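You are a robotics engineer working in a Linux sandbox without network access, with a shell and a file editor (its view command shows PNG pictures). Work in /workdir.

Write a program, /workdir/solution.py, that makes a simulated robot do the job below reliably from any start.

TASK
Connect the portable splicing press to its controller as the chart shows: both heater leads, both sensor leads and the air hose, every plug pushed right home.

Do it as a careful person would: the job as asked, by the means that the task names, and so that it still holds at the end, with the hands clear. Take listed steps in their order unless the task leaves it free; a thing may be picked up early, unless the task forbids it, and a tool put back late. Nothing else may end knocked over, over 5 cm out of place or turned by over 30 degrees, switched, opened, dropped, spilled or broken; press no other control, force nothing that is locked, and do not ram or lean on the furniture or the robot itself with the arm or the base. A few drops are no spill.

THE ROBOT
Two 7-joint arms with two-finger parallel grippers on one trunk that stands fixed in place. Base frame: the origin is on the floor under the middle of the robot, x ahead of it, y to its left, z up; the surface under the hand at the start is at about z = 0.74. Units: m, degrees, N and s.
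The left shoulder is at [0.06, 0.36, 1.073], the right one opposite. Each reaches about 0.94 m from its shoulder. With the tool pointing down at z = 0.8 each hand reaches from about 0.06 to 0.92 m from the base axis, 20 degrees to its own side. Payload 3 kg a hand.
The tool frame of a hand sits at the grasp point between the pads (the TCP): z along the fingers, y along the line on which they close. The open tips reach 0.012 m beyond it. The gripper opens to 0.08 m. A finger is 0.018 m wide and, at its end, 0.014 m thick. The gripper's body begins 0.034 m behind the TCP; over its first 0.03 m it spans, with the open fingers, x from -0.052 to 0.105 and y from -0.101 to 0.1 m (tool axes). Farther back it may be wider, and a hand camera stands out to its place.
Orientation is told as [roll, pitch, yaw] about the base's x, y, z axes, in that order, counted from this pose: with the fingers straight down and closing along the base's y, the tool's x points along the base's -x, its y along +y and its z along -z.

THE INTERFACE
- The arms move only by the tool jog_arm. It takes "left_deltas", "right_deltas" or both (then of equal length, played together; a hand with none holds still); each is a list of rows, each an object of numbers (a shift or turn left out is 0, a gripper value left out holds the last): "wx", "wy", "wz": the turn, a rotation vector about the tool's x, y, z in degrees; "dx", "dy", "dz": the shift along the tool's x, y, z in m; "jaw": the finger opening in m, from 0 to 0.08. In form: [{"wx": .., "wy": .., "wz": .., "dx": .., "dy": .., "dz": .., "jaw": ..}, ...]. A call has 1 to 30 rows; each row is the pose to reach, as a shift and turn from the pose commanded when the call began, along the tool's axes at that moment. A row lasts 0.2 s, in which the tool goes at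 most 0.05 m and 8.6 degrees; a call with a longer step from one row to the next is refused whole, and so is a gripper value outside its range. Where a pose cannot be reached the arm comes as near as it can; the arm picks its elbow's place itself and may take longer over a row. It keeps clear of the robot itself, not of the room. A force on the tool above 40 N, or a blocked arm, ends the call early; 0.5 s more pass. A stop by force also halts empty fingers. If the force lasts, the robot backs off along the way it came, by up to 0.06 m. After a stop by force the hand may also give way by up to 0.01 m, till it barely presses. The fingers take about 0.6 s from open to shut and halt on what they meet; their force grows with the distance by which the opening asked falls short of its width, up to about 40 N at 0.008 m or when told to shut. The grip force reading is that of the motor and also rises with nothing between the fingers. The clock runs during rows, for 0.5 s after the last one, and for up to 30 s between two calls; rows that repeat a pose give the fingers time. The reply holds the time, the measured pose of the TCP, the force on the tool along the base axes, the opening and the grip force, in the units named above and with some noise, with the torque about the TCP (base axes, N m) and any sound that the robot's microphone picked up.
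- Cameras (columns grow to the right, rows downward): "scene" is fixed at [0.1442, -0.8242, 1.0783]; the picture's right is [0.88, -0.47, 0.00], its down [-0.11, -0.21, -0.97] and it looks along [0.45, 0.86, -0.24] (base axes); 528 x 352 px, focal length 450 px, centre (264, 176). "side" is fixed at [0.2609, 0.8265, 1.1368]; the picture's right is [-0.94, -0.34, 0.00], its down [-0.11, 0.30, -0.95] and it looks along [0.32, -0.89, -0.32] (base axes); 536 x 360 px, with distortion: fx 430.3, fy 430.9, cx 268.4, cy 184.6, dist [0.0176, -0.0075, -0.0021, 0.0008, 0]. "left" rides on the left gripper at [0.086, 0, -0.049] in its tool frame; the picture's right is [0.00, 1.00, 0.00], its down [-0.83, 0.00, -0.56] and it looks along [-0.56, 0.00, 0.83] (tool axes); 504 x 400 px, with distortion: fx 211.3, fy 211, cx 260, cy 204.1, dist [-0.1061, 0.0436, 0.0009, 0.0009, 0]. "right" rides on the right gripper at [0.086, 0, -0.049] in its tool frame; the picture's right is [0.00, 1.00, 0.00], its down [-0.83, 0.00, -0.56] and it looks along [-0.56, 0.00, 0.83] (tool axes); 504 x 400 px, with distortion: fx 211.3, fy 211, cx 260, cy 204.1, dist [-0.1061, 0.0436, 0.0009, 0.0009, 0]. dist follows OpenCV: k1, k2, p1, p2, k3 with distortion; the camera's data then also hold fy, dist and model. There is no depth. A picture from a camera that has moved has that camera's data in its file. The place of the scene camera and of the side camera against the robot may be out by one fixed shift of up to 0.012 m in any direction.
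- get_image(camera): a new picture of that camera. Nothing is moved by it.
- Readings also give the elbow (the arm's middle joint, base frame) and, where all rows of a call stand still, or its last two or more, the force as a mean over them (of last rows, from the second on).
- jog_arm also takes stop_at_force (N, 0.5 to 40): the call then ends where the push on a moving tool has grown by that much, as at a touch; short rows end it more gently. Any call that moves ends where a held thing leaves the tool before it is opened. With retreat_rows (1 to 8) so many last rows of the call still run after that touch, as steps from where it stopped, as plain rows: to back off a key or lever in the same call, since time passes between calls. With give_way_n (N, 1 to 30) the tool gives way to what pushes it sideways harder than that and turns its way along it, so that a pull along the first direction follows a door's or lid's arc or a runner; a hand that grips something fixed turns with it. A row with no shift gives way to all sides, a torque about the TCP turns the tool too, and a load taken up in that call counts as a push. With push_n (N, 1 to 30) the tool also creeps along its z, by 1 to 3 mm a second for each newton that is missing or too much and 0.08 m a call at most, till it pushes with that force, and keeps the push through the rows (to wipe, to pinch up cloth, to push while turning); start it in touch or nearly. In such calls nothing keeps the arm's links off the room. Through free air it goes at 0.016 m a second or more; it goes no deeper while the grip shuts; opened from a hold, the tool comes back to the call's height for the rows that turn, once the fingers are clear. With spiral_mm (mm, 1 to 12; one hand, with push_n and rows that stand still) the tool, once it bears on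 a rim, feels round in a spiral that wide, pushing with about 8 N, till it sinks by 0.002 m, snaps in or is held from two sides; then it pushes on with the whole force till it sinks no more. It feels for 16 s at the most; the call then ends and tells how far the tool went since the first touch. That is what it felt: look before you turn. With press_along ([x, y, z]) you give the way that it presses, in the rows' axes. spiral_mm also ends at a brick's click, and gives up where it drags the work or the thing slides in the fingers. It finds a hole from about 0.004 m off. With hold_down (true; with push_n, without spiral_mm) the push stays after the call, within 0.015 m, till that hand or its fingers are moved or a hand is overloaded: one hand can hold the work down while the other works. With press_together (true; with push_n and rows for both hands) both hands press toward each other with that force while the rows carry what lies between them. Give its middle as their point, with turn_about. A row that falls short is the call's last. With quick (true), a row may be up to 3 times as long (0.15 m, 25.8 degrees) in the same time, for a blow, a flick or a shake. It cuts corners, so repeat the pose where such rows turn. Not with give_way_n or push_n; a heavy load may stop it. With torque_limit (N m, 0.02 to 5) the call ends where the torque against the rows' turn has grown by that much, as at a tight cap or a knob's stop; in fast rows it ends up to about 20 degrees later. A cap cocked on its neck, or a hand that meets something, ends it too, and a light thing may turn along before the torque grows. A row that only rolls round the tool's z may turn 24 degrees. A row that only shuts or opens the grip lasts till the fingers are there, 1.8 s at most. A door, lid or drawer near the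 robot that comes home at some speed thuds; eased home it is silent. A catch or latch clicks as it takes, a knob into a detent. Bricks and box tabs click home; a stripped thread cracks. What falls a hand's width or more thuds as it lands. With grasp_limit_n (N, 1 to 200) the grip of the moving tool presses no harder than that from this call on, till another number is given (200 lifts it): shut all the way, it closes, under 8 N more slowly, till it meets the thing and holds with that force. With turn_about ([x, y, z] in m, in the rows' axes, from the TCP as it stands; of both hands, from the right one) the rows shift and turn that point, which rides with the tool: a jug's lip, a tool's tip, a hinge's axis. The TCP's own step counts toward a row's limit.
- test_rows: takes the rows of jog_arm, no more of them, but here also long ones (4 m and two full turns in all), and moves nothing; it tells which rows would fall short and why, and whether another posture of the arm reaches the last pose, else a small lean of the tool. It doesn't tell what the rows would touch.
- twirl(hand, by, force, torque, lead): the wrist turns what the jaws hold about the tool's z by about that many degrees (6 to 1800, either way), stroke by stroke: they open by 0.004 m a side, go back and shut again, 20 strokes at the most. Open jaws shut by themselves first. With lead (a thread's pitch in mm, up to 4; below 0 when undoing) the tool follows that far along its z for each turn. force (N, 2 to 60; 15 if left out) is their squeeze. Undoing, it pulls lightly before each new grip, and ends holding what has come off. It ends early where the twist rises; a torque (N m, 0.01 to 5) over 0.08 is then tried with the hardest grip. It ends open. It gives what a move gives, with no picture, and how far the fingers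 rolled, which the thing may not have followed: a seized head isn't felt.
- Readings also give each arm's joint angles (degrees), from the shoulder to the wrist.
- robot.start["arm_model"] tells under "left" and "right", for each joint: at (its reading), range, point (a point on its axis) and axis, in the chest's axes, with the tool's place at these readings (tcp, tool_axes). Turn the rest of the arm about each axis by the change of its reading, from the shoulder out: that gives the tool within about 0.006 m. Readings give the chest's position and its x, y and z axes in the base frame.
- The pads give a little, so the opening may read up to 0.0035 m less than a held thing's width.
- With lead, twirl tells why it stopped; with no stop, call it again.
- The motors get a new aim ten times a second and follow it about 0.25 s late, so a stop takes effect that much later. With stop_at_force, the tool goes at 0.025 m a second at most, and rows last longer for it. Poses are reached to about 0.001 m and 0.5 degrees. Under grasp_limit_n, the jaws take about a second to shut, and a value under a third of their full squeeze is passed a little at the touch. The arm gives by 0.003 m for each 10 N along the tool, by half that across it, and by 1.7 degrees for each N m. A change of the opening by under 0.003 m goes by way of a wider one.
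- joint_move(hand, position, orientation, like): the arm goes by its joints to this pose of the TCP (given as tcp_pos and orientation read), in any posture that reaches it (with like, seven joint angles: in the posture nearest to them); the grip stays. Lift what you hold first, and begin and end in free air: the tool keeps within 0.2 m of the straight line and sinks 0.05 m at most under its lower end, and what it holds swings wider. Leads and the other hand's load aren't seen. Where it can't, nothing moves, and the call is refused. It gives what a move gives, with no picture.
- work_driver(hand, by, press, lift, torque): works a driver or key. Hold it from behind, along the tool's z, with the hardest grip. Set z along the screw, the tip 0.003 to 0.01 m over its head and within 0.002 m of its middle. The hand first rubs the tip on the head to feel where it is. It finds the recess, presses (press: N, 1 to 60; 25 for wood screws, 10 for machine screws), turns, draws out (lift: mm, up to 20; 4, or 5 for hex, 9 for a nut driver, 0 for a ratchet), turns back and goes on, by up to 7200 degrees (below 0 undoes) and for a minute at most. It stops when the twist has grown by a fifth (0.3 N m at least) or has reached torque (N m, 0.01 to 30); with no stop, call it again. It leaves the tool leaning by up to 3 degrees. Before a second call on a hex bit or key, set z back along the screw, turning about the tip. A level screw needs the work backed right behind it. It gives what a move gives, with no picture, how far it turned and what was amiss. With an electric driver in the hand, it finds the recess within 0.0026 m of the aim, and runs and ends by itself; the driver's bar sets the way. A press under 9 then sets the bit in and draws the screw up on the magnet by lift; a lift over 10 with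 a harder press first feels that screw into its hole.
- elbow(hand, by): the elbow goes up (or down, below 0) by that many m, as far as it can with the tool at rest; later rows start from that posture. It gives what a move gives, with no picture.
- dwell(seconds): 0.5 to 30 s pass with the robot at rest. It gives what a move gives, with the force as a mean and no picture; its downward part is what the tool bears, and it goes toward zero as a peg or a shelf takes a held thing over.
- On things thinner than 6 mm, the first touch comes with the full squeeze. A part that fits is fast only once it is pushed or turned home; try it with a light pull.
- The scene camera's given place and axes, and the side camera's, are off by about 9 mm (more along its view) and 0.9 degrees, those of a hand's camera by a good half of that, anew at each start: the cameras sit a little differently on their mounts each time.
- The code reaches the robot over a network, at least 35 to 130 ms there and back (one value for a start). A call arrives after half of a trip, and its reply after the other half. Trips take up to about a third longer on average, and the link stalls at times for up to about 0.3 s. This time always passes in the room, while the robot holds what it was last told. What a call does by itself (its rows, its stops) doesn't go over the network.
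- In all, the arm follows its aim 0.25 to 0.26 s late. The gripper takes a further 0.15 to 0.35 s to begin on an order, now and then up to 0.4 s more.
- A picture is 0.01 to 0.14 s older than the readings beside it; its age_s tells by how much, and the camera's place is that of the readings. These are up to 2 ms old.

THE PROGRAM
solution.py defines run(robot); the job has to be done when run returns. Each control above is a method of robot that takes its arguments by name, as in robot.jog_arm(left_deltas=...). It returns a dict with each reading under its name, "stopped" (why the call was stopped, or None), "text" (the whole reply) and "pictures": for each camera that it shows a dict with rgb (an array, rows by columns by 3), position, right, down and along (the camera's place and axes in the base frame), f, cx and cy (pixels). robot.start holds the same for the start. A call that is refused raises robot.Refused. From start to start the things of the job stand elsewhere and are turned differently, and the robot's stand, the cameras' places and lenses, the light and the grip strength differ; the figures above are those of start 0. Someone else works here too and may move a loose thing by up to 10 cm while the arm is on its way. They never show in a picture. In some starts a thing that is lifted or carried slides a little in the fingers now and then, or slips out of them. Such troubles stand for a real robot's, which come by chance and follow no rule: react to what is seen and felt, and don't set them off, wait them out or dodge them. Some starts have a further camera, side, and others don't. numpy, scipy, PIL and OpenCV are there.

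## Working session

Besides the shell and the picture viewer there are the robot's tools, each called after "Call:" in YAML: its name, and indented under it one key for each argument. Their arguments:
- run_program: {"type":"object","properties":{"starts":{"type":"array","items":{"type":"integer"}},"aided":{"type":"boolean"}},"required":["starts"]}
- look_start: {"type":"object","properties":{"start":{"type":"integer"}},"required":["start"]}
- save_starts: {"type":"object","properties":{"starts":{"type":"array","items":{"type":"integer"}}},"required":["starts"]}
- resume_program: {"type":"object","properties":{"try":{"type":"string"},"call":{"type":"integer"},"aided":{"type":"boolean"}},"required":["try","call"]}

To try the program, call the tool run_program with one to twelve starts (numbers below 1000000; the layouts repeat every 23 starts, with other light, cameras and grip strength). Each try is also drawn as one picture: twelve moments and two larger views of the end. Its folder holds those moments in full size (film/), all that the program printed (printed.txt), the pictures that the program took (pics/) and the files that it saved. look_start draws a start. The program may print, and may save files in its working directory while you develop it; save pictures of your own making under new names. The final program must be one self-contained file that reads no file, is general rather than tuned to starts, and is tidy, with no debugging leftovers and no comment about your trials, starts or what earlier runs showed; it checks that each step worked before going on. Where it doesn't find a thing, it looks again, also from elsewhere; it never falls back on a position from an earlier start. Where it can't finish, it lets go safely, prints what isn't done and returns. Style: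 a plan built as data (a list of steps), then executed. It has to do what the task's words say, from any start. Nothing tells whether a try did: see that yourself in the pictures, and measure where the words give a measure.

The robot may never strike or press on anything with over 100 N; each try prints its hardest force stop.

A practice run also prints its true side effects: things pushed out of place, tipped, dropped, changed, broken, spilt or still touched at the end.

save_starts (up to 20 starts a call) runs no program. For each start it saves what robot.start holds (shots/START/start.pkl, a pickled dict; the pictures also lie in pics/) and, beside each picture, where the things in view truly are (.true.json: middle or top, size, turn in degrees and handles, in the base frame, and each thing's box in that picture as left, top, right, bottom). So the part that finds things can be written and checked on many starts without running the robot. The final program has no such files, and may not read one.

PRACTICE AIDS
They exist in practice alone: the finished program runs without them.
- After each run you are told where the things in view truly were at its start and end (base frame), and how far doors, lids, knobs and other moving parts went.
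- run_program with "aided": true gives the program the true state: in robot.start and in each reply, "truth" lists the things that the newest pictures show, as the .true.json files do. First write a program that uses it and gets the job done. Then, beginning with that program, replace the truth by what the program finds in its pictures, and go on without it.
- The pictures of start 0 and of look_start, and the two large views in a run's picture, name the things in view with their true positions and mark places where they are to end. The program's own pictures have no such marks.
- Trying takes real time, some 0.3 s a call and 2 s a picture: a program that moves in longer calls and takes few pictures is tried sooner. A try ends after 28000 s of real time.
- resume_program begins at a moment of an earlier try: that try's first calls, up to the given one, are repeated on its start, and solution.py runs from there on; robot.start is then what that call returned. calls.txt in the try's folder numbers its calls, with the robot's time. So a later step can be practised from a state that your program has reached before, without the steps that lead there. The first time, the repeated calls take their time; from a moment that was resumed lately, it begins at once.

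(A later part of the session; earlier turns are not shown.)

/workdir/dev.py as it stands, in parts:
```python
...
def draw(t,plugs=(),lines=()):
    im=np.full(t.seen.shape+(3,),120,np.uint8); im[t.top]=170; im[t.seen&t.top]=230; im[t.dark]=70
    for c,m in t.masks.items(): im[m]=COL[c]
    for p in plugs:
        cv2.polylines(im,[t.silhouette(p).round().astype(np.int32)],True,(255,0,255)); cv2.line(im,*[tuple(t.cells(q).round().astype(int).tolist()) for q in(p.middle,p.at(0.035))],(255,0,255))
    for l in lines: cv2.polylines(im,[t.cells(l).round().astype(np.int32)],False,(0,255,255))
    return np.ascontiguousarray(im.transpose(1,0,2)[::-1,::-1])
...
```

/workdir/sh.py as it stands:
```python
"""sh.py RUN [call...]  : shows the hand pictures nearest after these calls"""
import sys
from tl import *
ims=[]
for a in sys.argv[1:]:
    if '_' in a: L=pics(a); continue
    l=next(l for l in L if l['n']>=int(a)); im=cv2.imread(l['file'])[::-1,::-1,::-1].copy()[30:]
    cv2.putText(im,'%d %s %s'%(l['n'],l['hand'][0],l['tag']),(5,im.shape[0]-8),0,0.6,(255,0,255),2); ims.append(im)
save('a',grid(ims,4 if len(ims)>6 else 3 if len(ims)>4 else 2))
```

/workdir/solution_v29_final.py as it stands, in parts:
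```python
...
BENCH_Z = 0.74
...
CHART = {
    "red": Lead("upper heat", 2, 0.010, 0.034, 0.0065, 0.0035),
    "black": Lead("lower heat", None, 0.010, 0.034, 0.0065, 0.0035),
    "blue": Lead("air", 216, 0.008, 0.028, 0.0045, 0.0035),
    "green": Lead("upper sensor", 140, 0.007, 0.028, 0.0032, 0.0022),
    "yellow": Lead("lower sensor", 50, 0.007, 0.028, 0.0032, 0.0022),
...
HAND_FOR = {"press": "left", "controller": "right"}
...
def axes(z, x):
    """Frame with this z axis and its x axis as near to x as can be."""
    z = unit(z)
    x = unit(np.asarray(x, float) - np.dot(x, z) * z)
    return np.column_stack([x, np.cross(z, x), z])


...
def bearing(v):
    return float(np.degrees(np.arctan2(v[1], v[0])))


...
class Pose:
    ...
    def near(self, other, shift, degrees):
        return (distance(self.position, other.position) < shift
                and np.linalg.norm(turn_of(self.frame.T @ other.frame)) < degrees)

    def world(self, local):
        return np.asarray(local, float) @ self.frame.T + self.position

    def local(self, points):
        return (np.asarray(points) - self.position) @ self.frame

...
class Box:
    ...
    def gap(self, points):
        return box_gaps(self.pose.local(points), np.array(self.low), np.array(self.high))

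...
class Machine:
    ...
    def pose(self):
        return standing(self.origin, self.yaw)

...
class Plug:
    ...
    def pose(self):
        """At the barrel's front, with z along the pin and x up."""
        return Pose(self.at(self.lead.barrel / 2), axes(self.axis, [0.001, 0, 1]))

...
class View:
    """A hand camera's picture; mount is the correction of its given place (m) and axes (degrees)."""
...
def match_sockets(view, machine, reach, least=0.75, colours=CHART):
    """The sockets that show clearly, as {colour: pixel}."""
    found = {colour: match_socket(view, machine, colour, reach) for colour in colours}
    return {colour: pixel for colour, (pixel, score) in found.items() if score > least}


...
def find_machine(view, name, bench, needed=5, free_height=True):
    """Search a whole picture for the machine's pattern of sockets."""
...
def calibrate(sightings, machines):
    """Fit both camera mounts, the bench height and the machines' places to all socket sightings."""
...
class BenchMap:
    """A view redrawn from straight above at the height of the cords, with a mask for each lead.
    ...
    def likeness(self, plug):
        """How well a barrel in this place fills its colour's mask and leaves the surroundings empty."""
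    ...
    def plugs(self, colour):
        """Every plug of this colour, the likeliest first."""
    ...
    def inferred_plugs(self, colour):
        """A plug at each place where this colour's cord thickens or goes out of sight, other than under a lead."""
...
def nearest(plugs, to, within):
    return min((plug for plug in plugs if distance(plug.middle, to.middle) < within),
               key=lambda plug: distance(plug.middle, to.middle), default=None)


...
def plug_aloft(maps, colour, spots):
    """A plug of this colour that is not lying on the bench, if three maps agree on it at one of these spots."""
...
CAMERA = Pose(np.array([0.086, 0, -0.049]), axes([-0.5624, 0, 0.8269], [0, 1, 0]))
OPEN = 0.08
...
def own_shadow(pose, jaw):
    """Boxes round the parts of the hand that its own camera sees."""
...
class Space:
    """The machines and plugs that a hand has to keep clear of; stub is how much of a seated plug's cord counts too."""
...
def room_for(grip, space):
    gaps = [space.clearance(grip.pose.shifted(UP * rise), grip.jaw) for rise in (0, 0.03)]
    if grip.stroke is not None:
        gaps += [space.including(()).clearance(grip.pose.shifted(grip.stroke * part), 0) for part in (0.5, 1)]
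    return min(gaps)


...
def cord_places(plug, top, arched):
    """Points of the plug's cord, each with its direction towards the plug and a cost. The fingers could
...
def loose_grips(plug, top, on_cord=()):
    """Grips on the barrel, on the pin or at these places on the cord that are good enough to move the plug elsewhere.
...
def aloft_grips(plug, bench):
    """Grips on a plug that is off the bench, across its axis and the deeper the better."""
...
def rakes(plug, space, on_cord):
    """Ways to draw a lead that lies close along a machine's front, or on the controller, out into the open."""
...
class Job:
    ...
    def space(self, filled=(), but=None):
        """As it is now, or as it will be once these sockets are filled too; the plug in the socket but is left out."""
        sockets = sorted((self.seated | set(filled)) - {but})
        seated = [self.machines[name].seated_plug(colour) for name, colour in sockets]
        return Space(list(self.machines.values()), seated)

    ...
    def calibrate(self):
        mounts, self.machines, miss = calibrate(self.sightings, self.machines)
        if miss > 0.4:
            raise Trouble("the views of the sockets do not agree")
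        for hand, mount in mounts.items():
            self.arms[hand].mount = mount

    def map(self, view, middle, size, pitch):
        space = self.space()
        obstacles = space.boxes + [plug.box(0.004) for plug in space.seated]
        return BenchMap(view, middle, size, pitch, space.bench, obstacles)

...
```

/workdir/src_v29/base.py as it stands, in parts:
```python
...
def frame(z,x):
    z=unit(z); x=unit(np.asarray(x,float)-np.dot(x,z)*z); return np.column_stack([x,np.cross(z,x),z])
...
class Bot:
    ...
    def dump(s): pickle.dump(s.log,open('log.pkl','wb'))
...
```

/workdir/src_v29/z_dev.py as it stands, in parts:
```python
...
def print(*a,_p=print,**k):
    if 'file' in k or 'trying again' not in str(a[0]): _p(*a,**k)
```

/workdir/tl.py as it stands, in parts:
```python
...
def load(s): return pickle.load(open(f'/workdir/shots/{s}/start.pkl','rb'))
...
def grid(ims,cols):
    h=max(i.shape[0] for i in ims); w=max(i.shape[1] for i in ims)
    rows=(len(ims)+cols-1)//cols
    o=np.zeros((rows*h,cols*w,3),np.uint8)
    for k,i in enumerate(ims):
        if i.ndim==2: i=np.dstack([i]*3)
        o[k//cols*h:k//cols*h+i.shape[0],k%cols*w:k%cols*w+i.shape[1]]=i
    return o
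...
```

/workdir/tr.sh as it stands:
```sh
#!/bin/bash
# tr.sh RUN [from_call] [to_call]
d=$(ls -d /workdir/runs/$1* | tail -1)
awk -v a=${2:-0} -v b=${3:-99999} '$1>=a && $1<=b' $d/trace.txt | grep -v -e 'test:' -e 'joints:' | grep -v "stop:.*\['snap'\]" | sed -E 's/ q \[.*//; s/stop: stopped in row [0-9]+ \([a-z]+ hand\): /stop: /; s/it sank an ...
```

```bash
cd /workdir && cat dev.py; sed -n 10,41p src/base.py; cat > fin.py <<'E'
"""helpers to revive a final-build run offline"""
from dev import *
import glob,os,json,pickle
def files(run): return sorted([f for f in glob.glob('/workdir/runs/%s/pics/*.json'%run) if not os.path.basename(f).startswith('000')],key=num)
def num(f): return int(os.path.basename(f).split('_')[0])
def view_of(f,mount=np.zeros(6),jaw=OPEN):
    p=json.load(open(f)); p['rgb']=cv2.imread(f[:-4]+'png')[...,::-1].copy(); hand=os.path.basename(f).split('_')[1][:-5]
    fr=axes(p['along'],p['right'])@CAMERA.frame.T; pose=Pose(np.array(p['position'])-fr@CAMERA.position,fr)
    v=View(p,hand,mount,own_shadow(pose,jaw)); v.tool=pose; return v
class R0: start={}
def job_of(run):
    c='/tmp/job_%s.pkl'%run; j=Job(R0())
    if not os.path.exists(c):
        F=files(run)
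        for name,hand in HAND_FOR.items():
            G=[f for f in F if hand in f]
            k=next(k for k in range(5) if find_machine(view_of(G[k]),name,BENCH_Z,4)); m=j.machines[name]=find_machine(view_of(G[k]),name,BENCH_Z,4)
            j.sightings+=[(view_of(f),name,match_sockets(view_of(f),m,0.016)) for f in G[k+1:k+5]]
        j.calibrate(); pickle.dump(({k:(m.origin,m.yaw) for k,m in j.machines.items()},{h:a.mount for h,a in j.arms.items()}),open(c,'wb'))
    M,T=pickle.load(open(c,'rb')); j.machines={k:Machine(k,*v) for k,v in M.items()}
    for h in T: j.arms[h].mount=T[h]
    return j
def at(j,run,n):
    f=next(f for f in files(run) if num(f)>=n); return view_of(f,j.arms[os.path.basename(f).split('_')[1][:-5]].mount)
def seat(j,controller): j.seated={('press',c) for c in CHART}|{('controller',c) for c in controller}
E
python - <<'E'
from fin import *
for run,a,b in(('029_start124',243,300),('029_start124',1470,1480),('029_start115',620,700)):
    print(run,[(num(f),json.load(open(f))['position']) for f in files(run) if a<=num(f)<=b][:9])
E
```

```text
import glob,pickle,time,os,sys
for _f in sorted(glob.glob('/workdir/src/p[0-9]_*.py')): exec(compile(open(_f).read(),_f,'exec'))
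import tl
np.set_printoptions(precision=4,suppress=True,linewidth=200)
ALL=pickle.load(open('/workdir/truth_all.pkl','rb'))
def rundir(n): return sorted(glob.glob('/workdir/runs/%s*'%n))[-1]
def log(n): return pickle.load(open(rundir(n)+'/log.pkl','rb'))
class Fake:
    start={}
def revive(n,call):
    """job and view of a logged picture"""
    l=next(l for l in tl.pics(n) if l['n']>=call); j=Job(Fake); j.link.readings=l['read']
    j.machines={k:Machine(k,np.array(o),y) for k,(o,y) in l['machines'].items()}; j.seated=set(l['seated'])
    a=j.arms[l['hand']]; a.mount=np.array(l['mounts'][l['hand']])
    pic=dict(l['pic'],rgb=cv2.imread(l['file'])[...,::-1].copy())
    return j,View(pic,l['hand'],a.mount,own_shadow(a.pose,a.width)),l
COL=dict(red=(255,0,0),black=(0,0,0),blue=(0,0,255),green=(0,200,0),yellow=(255,255,0))
def draw(t,plugs=(),lines=()):
    im=np.full(t.seen.shape+(3,),120,np.uint8); im[t.top]=170; im[t.seen&t.top]=230; im[t.dark]=70
    for c,m in t.masks.items(): im[m]=COL[c]
    for p in plugs:
        cv2.polylines(im,[t.silhouette(p).round().astype(np.int32)],True,(255,0,255)); cv2.line(im,*[tuple(t.cells(q).round().astype(int).tolist()) for q in(p.middle,p.at(0.035))],(255,0,255))
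    for l in lines: cv2.polylines(im,[t.cells(l).round().astype(np.int32)],False,(0,255,255))
    return np.ascontiguousarray(im.transpose(1,0,2)[::-1,::-1])
def true_plugs(l,colour):
    out=[]
    for t in l.get('truth') or []:
        if t['name'].startswith(colour) and 'plug' in t['name']: out.append(t)
    return out
def frame(z,x):
    z=unit(z); x=unit(np.asarray(x,float)-np.dot(x,z)*z); return np.column_stack([x,np.cross(z,x),z])
class Kin:
    def __init__(s,start,side):
        m=start['arm_model'][side]; o=np.array(start['chest position'])
        s.at=np.array(m['at']); s.lo,s.hi=np.array(m['range']).T
        s.pt=np.array(m['point'])+o; s.ax=np.array([unit(a) for a in m['axis']])
        s.p=np.array(m['tcp'])+o; s.R=Rot.from_matrix(np.array(m['tool_axes']).T).as_matrix()
    def fk(s,q):
        Rs=Rot.from_rotvec(s.ax*np.radians(np.asarray(q)-s.at)[:,None]).as_matrix()
        R=np.eye(3); t=np.zeros(3); P=np.empty((7,3)); A=np.empty((7,3))
        for i in range(7):
            P[i]=R@s.pt[i]+t; A[i]=R@s.ax[i]
            t=t+R@(s.pt[i]-Rs[i]@s.pt[i]); R=R@Rs[i]
        return R@s.p+t,R@s.R,P,A
    def ik(s,p,R,q,margin=3,it=100,center=0.0):
        q=np.array(q,float); mid=(s.lo+s.hi)/2; half=(s.hi-s.lo)/2
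        for k in range(it):
            a,B,P,A=s.fk(q)
            e=np.r_[p-a,0.3*np.radians(vr(R@B.T))]
            if np.linalg.norm(e)<2e-4 and (center==0 or k>it*0.7): break
            J=np.vstack([np.cross(A,a-P).T,0.3*A.T])
            u=(q-mid)/half
            w=np.ones(7)
            for _ in range(2):
                Jw=J*w; Ji=Jw.T@np.linalg.inv(Jw@Jw.T+1e-4*np.eye(6))
                dq=w*(Ji@e)
                if center and k<it*0.7: dq+=w*((np.eye(7)-Ji@Jw)@(-center*u**7))
                n=q+np.degrees(dq); w=np.where((n>s.hi-margin)&(dq>0)&(q>s.hi-margin-1)|(n<s.lo+margin)&(dq<0)&(q<s.lo+margin+1),0,w)
            dq=np.degrees(dq); dq*=min(1,15/max(1e-9,abs(dq).max()))
            q=np.clip(q+dq,s.lo+margin,s.hi-margin)
        return q,np.linalg.norm(e)
029_start124 [(243, [0.5646, -0.2674, 1.0317]), (246, [0.6435, -0.2168, 0.8824]), (251, [0.7311, -0.1847, 1.006]), (279, [0.5663, -0.2671, 1.0319]), (281, [0.6555, -0.2019, 1.0414]), (283, [0.698, -0.1143, 1.0451]), (285, [0.6694, -0.2925, 1.0446]), (289, [0.6494, -0.2202, 0.884]), (294, [0.7329, -0.1902, 1.0067])]
029_start124 [(1471, [0.565, -0.271, 1.0288]), (1474, [0.6432, -0.2158, 0.884]), (1477, [0.7304, -0.1883, 1.0087])]
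029_start115 [(620, [0.4525, -0.1191, 1.0073]), (622, [0.3438, -0.1735, 1.0091]), (625, [0.4003, 0.2004, 0.8827]), (628, [0.5188, 0.1413, 0.9666]), (631, [0.5177, 0.1426, 0.9674]), (634, [0.4379, -0.2826, 1.0287]), (636, [0.4992, -0.439, 1.0088]), (638, [0.4533, -0.1204, 1.0102]), (640, [0.3448, -0.1747, 1.0098])]
```

```bash
cd /workdir && cat > t_a.py <<'E'
from fin import *
run='029_start115'; j=job_of(run); seat(j,['red','black']); print(j.machines)
F=[f for f in files(run) if 610<=num(f)<=700]; print([(num(f),np.round(json.load(open(f))['position'],2).tolist()) for f in F])
ims=[]
for n in (615,620,622):
    v=at(j,run,n); top=j.map(v,v.eye+[0.19,0,0],(0.56,0.72),0.001); P=top.plugs('blue'); print(n,[(p.middle,round(bearing(p.axis)),round(top.likeness(p),2)) for p in P]); ims.append(draw(top,P))
V=[at(j,run,n) for n in (642,644,646)]
ims+=[v.rgb[::-1,::-1] for v in V]
cv2.imwrite('v/a.png',tl.grid(ims,3)[...,::-1])
E
python t_a.py
```

```text
{'press': Machine(name='press', origin=array([0.6799, 0.1572, 0.74  ]), yaw=np.float64(-10.273310657635026)), 'controller': Machine(name='controller', origin=array([ 0.7156, -0.1951,  0.74  ]), yaw=np.float64(1.2420962964514488))}
[(616, [0.44, -0.28, 1.03]), (618, [0.5, -0.44, 1.01]), (620, [0.45, -0.12, 1.01]), (622, [0.34, -0.17, 1.01]), (625, [0.4, 0.2, 0.88]), (628, [0.52, 0.14, 0.97]), (631, [0.52, 0.14, 0.97]), (634, [0.44, -0.28, 1.03]), (636, [0.5, -0.44, 1.01]), (638, [0.45, -0.12, 1.01]), (640, [0.34, -0.17, 1.01]), (642, [0.37, -0.37, 0.98]), (644, [0.64, -0.42, 1.03]), (646, [0.51, -0.2, 1.04]), (648, [0.54, -0.11, 1.04]), (650, [0.55, -0.29, 1.04]), (653, [0.44, -0.28, 1.03]), (656, [0.5, -0.44, 1.01]), (658, [0.45, -0.12, 1.01]), (660, [0.34, -0.17, 1.01]), (663, [0.4, 0.2, 0.88]), (666, [0.52, 0.14, 0.97]), (669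, [0.52, 0.14, 0.97]), (672, [0.44, -0.28, 1.03]), (674, [0.5, -0.44, 1.01]), (676, [0.45, -0.12, 1.01]), (678, [0.45, -0.12, 1.01]), (681, [0.7, -0.08, 1.01]), (684, [0.67, -0.04, 1.01]), (687, [0.44, -0.28, 1.03]), (689, [0.5, -0.44, 1.01]), (692, [0.45, -0.12, 1.01]), (694, [0.34, -0.17, 1.01]), (696, [0.52, -0.2, 1.04]), (698, [0.54, -0.11, 1.04]), (700, [0.55, -0.29, 1.04])]
615 []
620 []
622 [(array([0.5568, 0.1546, 0.748 ]), 74, 0.49), (array([0.5563, 0.1551, 0.748 ]), 76, 0.48)]
```

View /workdir/v/a.png

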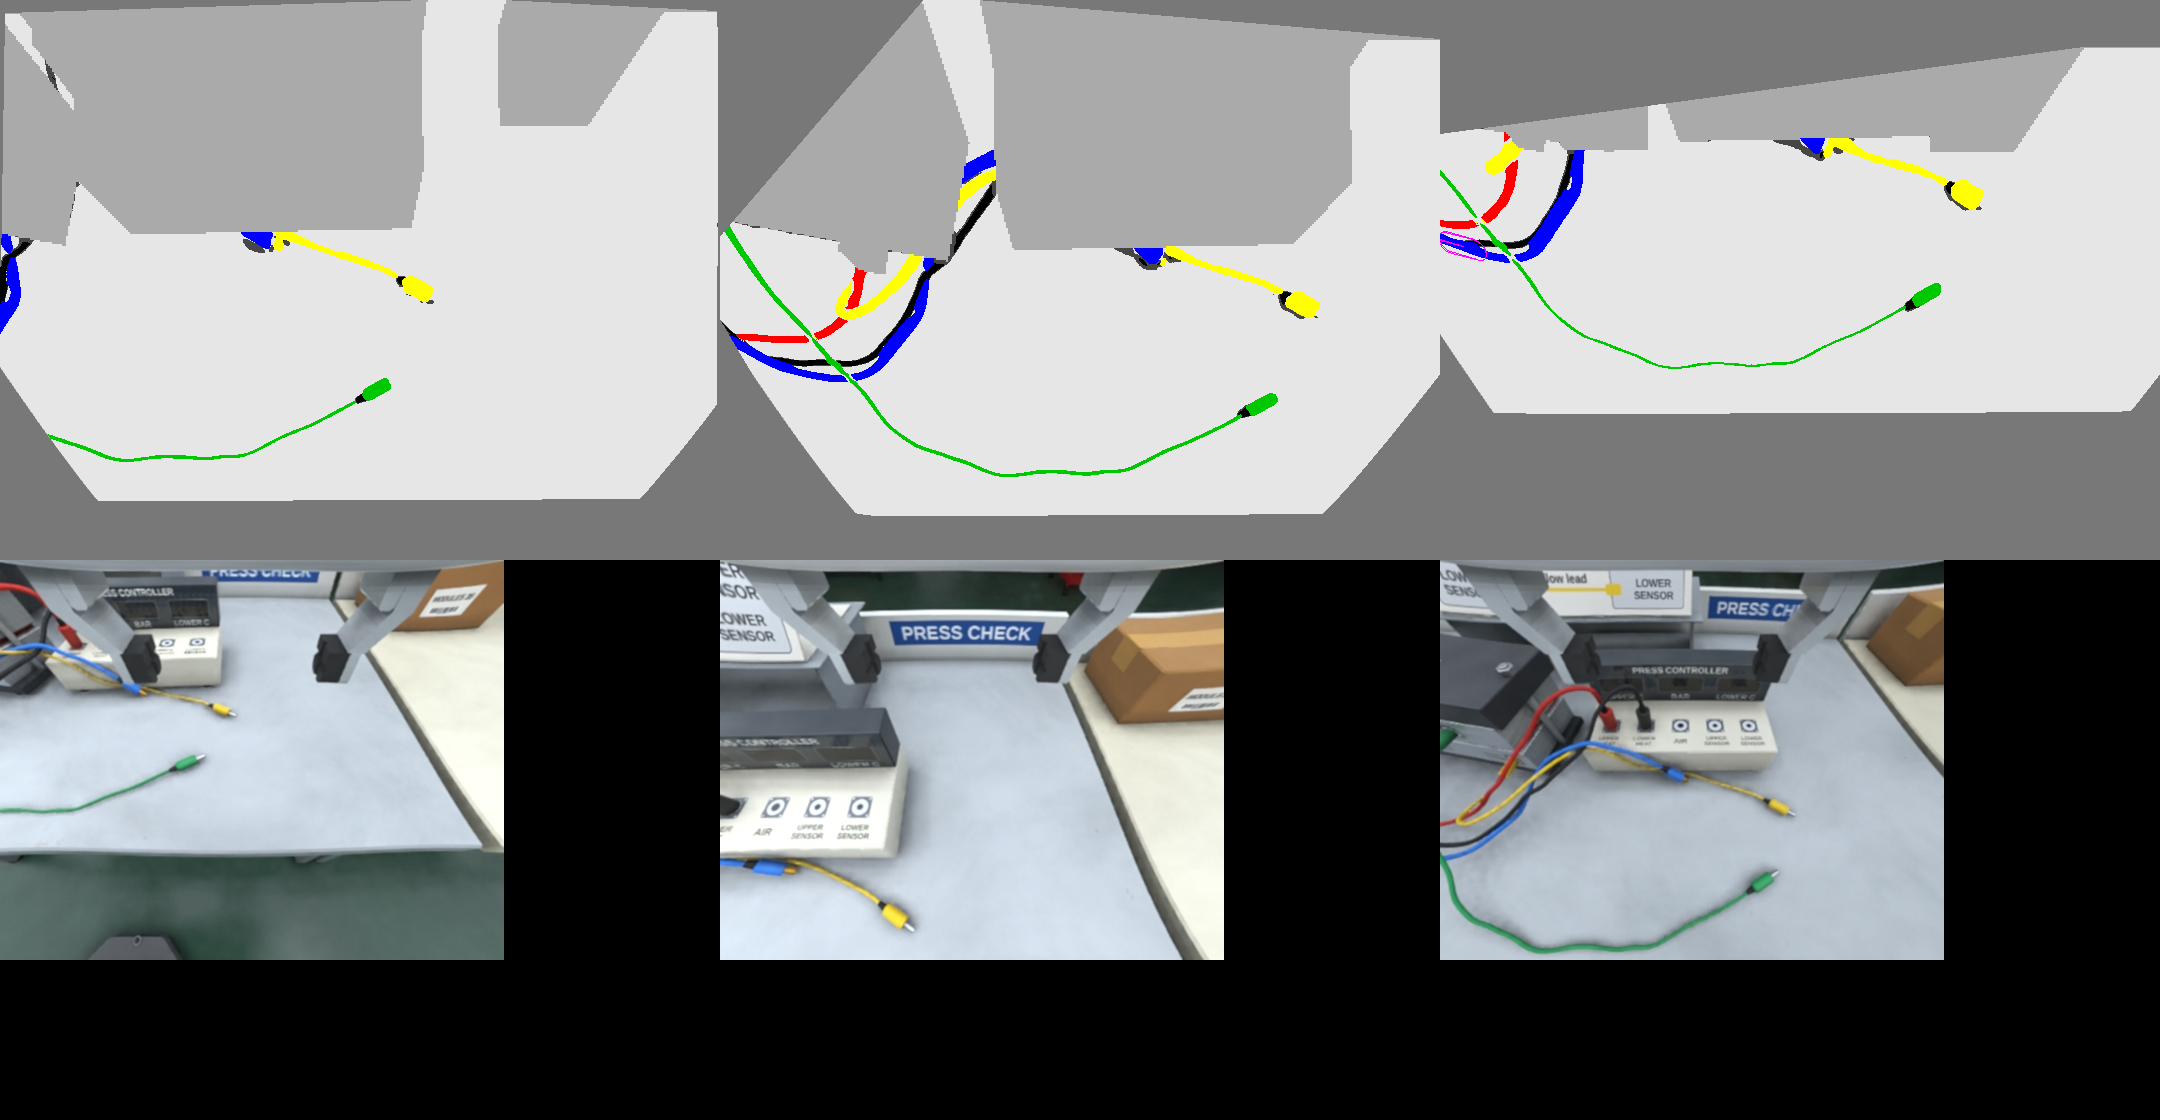

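```bash
cd /workdir && cat > t_a.py <<'E'
from fin import *
def why(sp,g):
    out=[]
    for nm,s in (('press',Space([sp.machines[0] if sp.machines[0].name=='press' else sp.machines[1]],[])),('ctrl',Space([m for m in sp.machines if m.name=='controller'],[])),('plugs',Space([],sp.seated))):
        out.append('%s %.1f'%(nm,room_for(g,s)*1e3))
    return out
run='029_start115'; j=job_of(run); seat(j,['red','black']); m=j.machines['controller']; space=j.space()
V=[at(j,run,n) for n in (634,636,638,640,642,644,646,648,650)]
spots = m.pose.world(np.mgrid[-0.26:0.05:0.005, -0.3:0.3:0.005, 0.008:0.18:0.005].reshape(3, -1).T)
for box in space.boxes + [plug.box(0.01) for plug in space.seated]: spots = spots[box.gap(spots) > 0.003]
maps=[BenchMap(v,m.origin,(0.7,0.9),0.001,space.bench,[]) for v in V]
p=plug_aloft(maps,'blue',spots); print('aloft',p and (m.pose.local(p.middle),p.axis))
if p:
    G=aloft_grips(p,space.bench); G.sort(key=lambda g:-room_for(g,space)); print([(g.facing,round(room_for(g,space)*1e3,1)) for g in G[:5]],len(rakes(p,space,[])))
run='029_start124'; j=job_of(run); seat(j,['red','black']); m=j.machines['controller']; space=j.space(); print(j.machines)
v=at(j,run,427); top=j.map(v,v.eye+[0.19,0,0],(0.56,0.72),0.001); p=top.plugs('blue')[0]; print(m.pose.local(p.middle),bearing(p.axis)-m.yaw)
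v=at(j,run,432); near=j.map(v,p.middle,(0.3,0.3),0.0006); q=nearest(near.plugs('blue'),p,0.03); print(v.eye,q); q=q or p
oc=list(cord_places(q,near,['red','black'])); print(len(oc),[m.pose.local(o[0]).round(3).tolist() for o in oc])
R=rakes(q,space,oc); R.sort(key=lambda g:-room_for(g,space)); print(len(R))
for g in R[:8]: print(m.pose.local(g.pose.position),round(g.facing-m.yaw),why(space,g))
G=loose_grips(q,near,oc); G.sort(key=lambda g:-room_for(g,space))
for g in G[:4]: print(m.pose.local(g.pose.position),round(g.facing-m.yaw),why(space,g))
cv2.imwrite('v/a.png',tl.grid([draw(near,[q]),v.rgb[::-1,::-1]],2)[...,::-1])
E
python t_a.py
```

```text
aloft (array([-0.06 ,  0.01 ,  0.019]), array([-0.   , -0.596, -0.803]))
[(0, 3.2), (0, 2.1), (0, 1.0), (0, 0.9), (0, -0.2)] 0
{'press': Machine(name='press', origin=array([0.7592, 0.1027, 0.7404]), yaw=np.float64(-1.111552906918357)), 'controller': Machine(name='controller', origin=array([ 0.8519, -0.228 ,  0.7404]), yaw=np.float64(-8.032947180189769))}
[-0.0634  0.0541  0.008 ] -63.88517390136022
[ 0.7301 -0.1898  1.0064] Plug(colour='blue', middle=array([ 0.7965, -0.166 ,  0.7484]), axis=array([ 0.3264, -0.9452, -0.    ]), seen=True)
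28 [[-0.198, 0.627, 0.003], [-0.196, 0.607, 0.003], [-0.193, 0.587, 0.003], [-0.19, 0.568, 0.003], [-0.187, 0.548, 0.003], [-0.185, 0.528, 0.003], [-0.181, 0.508, 0.003], [-0.179, 0.488, 0.003], [-0.176, 0.468, 0.003], [-0.173, 0.449, 0.003], [-0.171, 0.429, 0.003], [-0.168, 0.409, 0.003], [-0.165, 0.389, 0.003], [-0.162, 0.37, 0.003], [-0.16, 0.35, 0.003], [-0.156, 0.33, 0.003], [-0.154, 0.31, 0.003], [-0.151, 0.29, 0.003], [-0.149, 0.27, 0.003], [-0.145, 0.251, 0.003], [-0.143, 0.231, 0.003], [-0.14, 0.211, 0.003], [-0.135, 0.192, 0.003], [-0.124, 0.175, 0.003], [-0.112, 0.159, 0.003], [-0.103, 0.141, 0.003], [-0.094, 0.123, 0.003], [-0.087, 0.105, 0.003]]
720
[-0.1754  0.4868  0.0161] -23 ['press 5.7', 'ctrl 303.6', 'plugs 11.8']
[-0.1738  0.4861  0.0161] -23 ['press 4.5', 'ctrl 302.1', 'plugs 10.2']
[-0.1722  0.4854  0.0161] -23 ['press 3.6', 'ctrl 300.7', 'plugs 8.7']
[-0.0587  0.0572  0.0189] 0 ['press 4.4', 'ctrl -3.1', 'plugs 25.7']
[-0.1729  0.4669  0.0161] -23 ['press -3.2', 'ctrl 285.8', 'plugs 3.0']
[-0.0561  0.0572  0.0184] 0 ['press 4.4', 'ctrl -4.4', 'plugs 12.5']
[-0.173   0.4858  0.0156] -23 ['press -4.7', 'ctrl 295.8', 'plugs 1.9']
[-0.1713  0.4662  0.0161] -23 ['press -4.7', 'ctrl 284.3', 'plugs 1.5']
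[-0.1988  0.6309  0.0157] -83 ['press 148.5', 'ctrl 488.0', 'plugs 183.7']
[-0.2001  0.6305  0.0157] -63 ['press 146.9', 'ctrl 488.1', 'plugs 178.0']
[-0.2013  0.6296  0.0157] -43 ['press 142.4', 'ctrl 471.0', 'plugs 156.6']
[-0.1986  0.6291  0.015 ] -83 ['press 133.9', 'ctrl 473.3', 'plugs 168.8']
```

View /workdir/v/a.png

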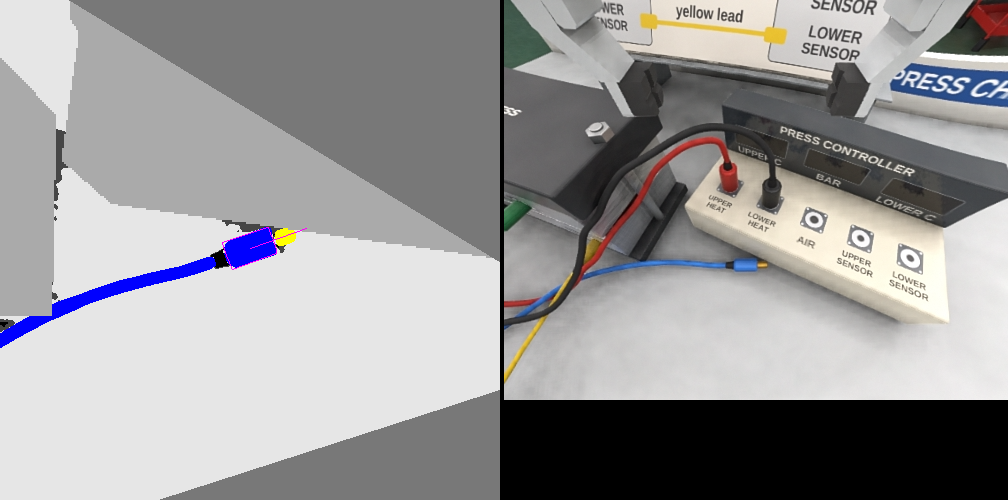

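```bash
cd /workdir && cat > t_a.py <<'E'
from fin import *
run='029_start118'; j=job_of(run); print(j.machines)
print([(num(f),np.round(json.load(open(f))['position'],2).tolist()) for f in files(run) if 277<=num(f)<=335])
ims=[]
v=at(j,run,282); top=j.map(v,v.eye+[0.19,0,0],(0.56,0.72),0.001); print(top.plugs('yellow'))
ims=[]
for n in (282,284,300,303,306,310):
    v=at(j,run,n); near=j.map(v,np.array([0.54,0.05,0.747]),(0.3,0.3),0.0006); P=near.plugs('yellow'); print(n,[(p.middle,round(bearing(p.axis)),round(near.likeness(p),2)) for p in P],[q.middle for q in near.inferred_plugs('yellow')])
    ims.append(draw(near,P))
ims+=[at(j,run,n).rgb[::-1,::-1] for n in (303,306)]
cv2.imwrite('v/a.png',tl.grid(ims,4)[...,::-1])
E
python t_a.py
```

```text
{'press': Machine(name='press', origin=array([0.7278, 0.175 , 0.74  ]), yaw=np.float64(-2.2678658811786447)), 'controller': Machine(name='controller', origin=array([ 0.722 , -0.1474,  0.74  ]), yaw=np.float64(5.38430164745283))}
[(277, [0.67, -0.22, 1.0]), (282, [0.46, 0.27, 1.03]), (284, [0.52, 0.42, 1.01]), (286, [0.47, 0.1, 1.01]), (288, [0.36, 0.16, 1.01]), (290, [0.39, 0.36, 0.98]), (292, [0.66, 0.4, 1.04]), (294, [0.53, 0.18, 1.04]), (296, [0.56, 0.28, 1.05]), (300, [0.56, 0.09, 1.05]), (303, [0.34, 0.17, 0.88]), (306, [0.44, 0.05, 0.94]), (310, [0.46, 0.27, 1.03]), (312, [0.52, 0.43, 1.01]), (315, [0.47, 0.11, 1.01]), (317, [0.36, 0.16, 1.01]), (319, [0.39, 0.36, 0.99]), (321, [0.66, 0.4, 1.03]), (323, [0.53, 0.19, 1.04]), (325, [0.57, 0.27, 1.05]), (327, [0.56, 0.09, 1.05]), (331, [0.33, 0.17, 0.88]), (334, [0.43, 0.05, 0.94])]
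[Plug(colour='yellow', middle=array([0.5621, 0.0267, 0.747 ]), axis=array([ 0.8833, -0.4688, -0.    ]), seen=True)]
282 [(array([0.562 , 0.0267, 0.747 ]), -29, 0.93)] [array([0.4029, 0.0011, 0.747 ]), array([0.5656, 0.0233, 0.747 ])]
284 [] []
300 [(array([0.5594, 0.03  , 0.747 ]), -23, 0.89)] [array([0.4735, 0.0637, 0.747 ]), array([0.5646, 0.0276, 0.747 ])]
303 [(array([0.5699, 0.0248, 0.747 ]), -24, 0.77)] [array([0.5766, 0.019 , 0.747 ]), array([ 0.4177, -0.5276,  0.747 ])]
306 [(array([0.5636, 0.0294, 0.747 ]), -22, 0.9)] [array([ 0.3903, -0.0244,  0.747 ]), array([0.5701, 0.0297, 0.747 ]), array([ 0.418 , -0.6334,  0.747 ]), array([ 0.3937, -0.0403,  0.747 ])]
310 [(array([0.5621, 0.0265, 0.747 ]), -29, 0.93)] [array([ 0.4012, -0.0043,  0.747 ]), array([0.5702, 0.0219, 0.747 ])]
```

View /workdir/v/a.png

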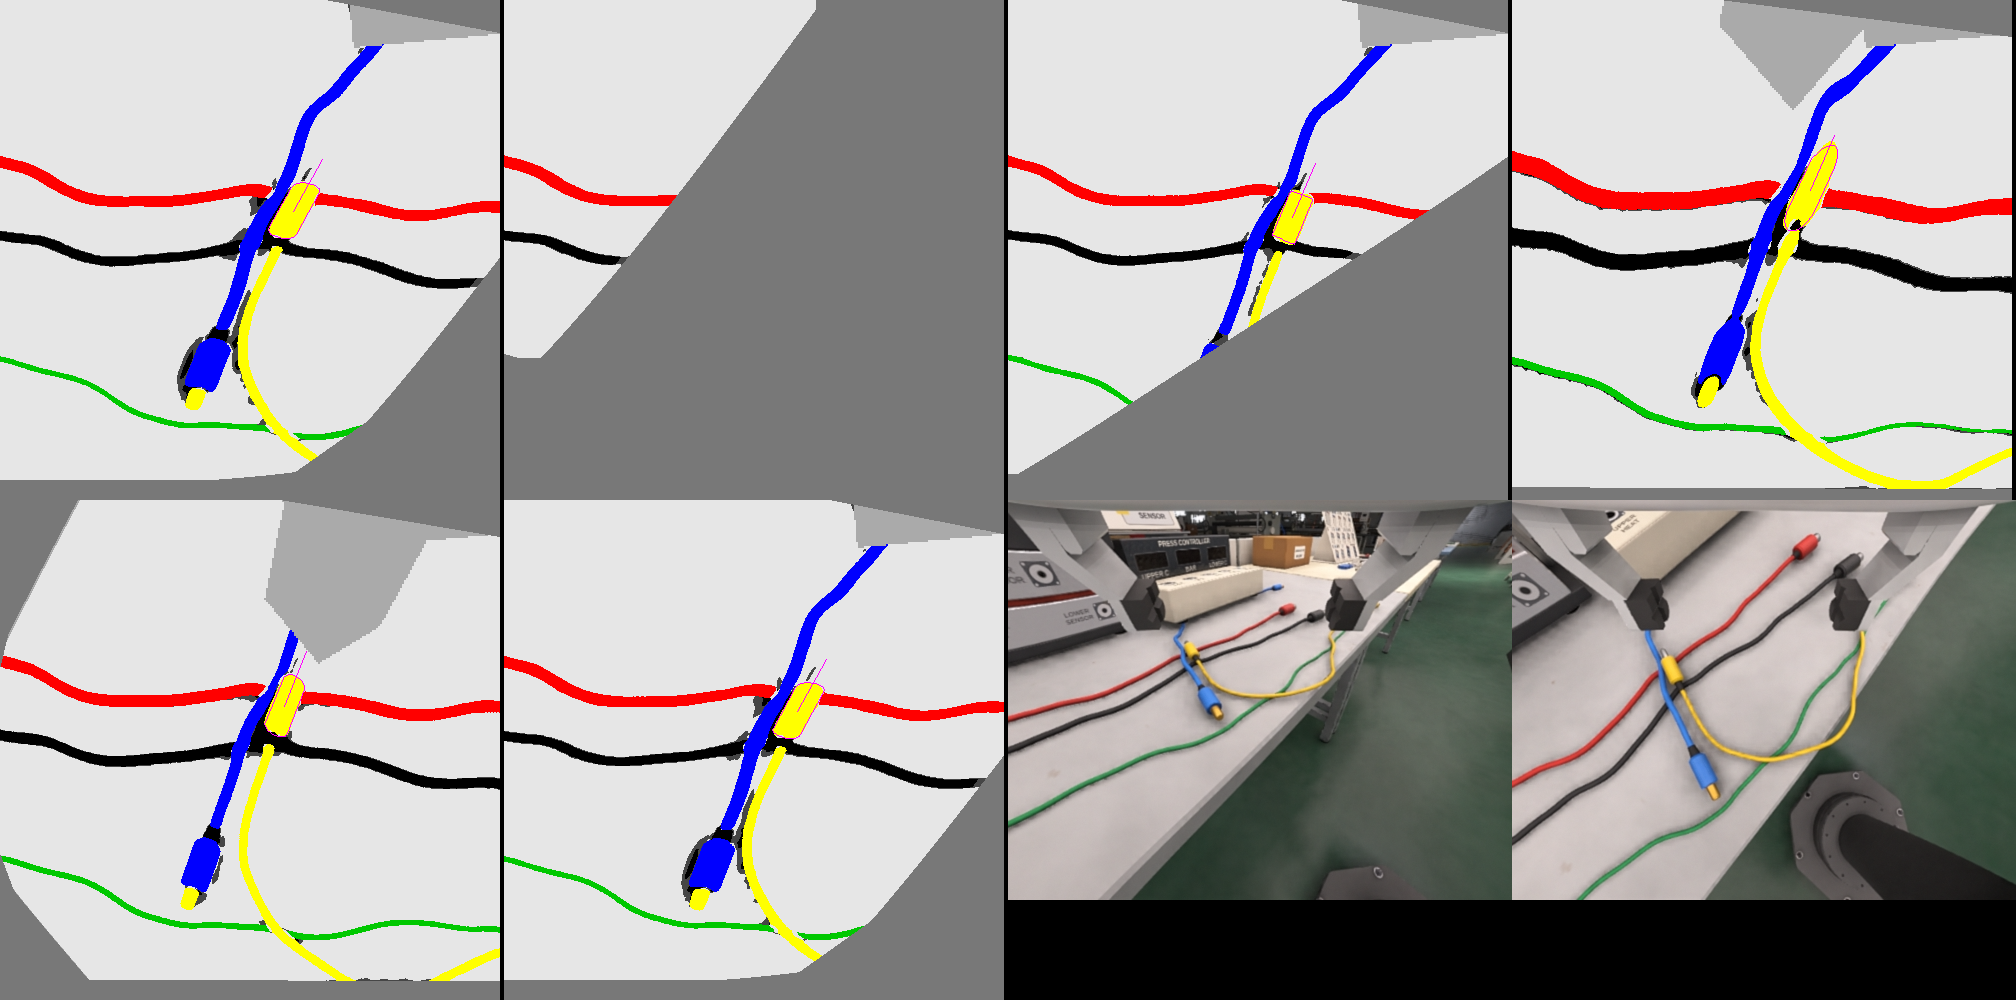

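```bash
cd /workdir && for d in runs/02[2-8]_*; do if grep -q caught $d/trace.txt 2>/dev/null; then s=${d#*start}; echo "$d L$((s%23)) $(awk '/STEP 3/{f=1} /STEP 4/{f=0} f' $d/trace.txt | grep -E 'caught|tipped|TROUBLE|raked' | awk '{print $3":"$4}' | tr '\n' ' ')"; fi; done; ./tr.sh 028_start95 26 150 | head -30; python - <<'E'
import pickle
A=pickle.load(open('truth_all.pkl','rb')); print(type(A), list(A)[:3])
E
```

```text
runs/022_start85 L16 caught:controller tipped:right 
runs/023_start72 L3 caught:press raked:[0.66, caught:press tipped:right caught:controller tipped:left 
runs/023_start84 L15 caught:controller tipped:left 
runs/023_start85 L16 caught:controller tipped:right 
runs/024_start72 L3 caught:press raked:[0.659, caught:press tipped:right TROUBLE:look_down 
runs/024_start85 L16 caught:controller tipped:right 
runs/028_start107 L15 caught:controller tipped:left 
runs/028_start95 L3 caught:press raked:[0.659, caught:press tipped:right caught:controller tipped:left 
36 grip blue [0.69,0.179] 103 RAKE r8.0 t4 face -2 skew 75 lean 30 jaw 0 cost 5.3 [(90,0)]
42 stop: touch [] [0.698,0.1749,0.7692] [-0.5,0.4,0.6]
44 raked [0.659,0.176,0.81]
47 caught press blue
58 grip blue [0.665,0.174] 113 r8.0 t2 face -37 skew 30 lean 30 jaw 46 cost 3.1 [(90,0)]
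65 picked firm=False w 14.7 [13.2,-1.2,3.3]
69 stop: touch [] [0.7595,-0.1445,0.8633] [-0.8,-0.2,0.6]
70 tipped right [-16.0,-2.0,5.0] [0.035,0.006,0.001]
83 caught controller blue
98 grip blue [0.813,-0.353] -76 r8.0 t2 face 89 skew -15 lean 18 jaw 35 cost 2.3 [(92,1)]
103 picked firm=False w 15.0 [13.3,-0.4,4.2]
107 stop: touch [] [0.7599,-0.1462,0.8647] [-1.8,-0.6,-1.6]
108 tipped left [-15.0,2.0,2.0] [0.037,0.001,0.001]
111 stop: touch [] [0.5615,-0.3806,0.7595] [-0.1,-1.1,1.2]
127 STEP 4 connect press yellow
137 grip yellow [0.656,0.113] 30 firm r7.0 t2 face 20 skew -10 lean 30 jaw 32 cost 0.1 [(90,0)]
145 picked firm=True w 13.0 [-16.3,0.7,19.5]
146 lifted up/lat/fwd [-0.0,1.0,2.0] tilt 91
148 lined spare 30
<class 'dict'> [0, 1, 2]
```

```bash
cd /workdir && python sh.py 028_start95 76 83 112 118 028_start107 28 60 024_start85 28 60 2>&1 | tail -3; ./tr.sh 028_start107 26 70 | head; ./tr.sh 024_start85 26 70 | head
```

```text
28 caught controller blue
39 grip blue [0.735,-0.323] -78 PITCH 7 z1 r8.0 t3 face 87 skew -15 lean 18 jaw 35 cost 2.3 [(98,2)]
47 picked firm=False w 15.1 [13.5,-0.9,0.9]
51 stop: touch [] [0.7639,-0.1379,0.8626] [-1.0,0.8,-0.9]
52 tipped left [-15.0,1.0,3.0] [0.036,-0.006,0.002]
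55 stop: touch [] [0.5551,-0.3267,0.7632] [0.1,-1.2,3.1]
27 caught controller blue
40 grip blue [0.669,0.162] 102 r8.0 t2 face 60 skew -42 lean 18 jaw 58 cost 3.2 [(90,0)]
48 picked firm=False w 28.4 [-8.8,8.7,11.2]
52 stop: touch [] [0.8328,-0.1292,0.8642] [0.0,0.3,0.4]
53 tipped right [-14.0,3.0,5.0] [0.036,-0.002,0.001]
```

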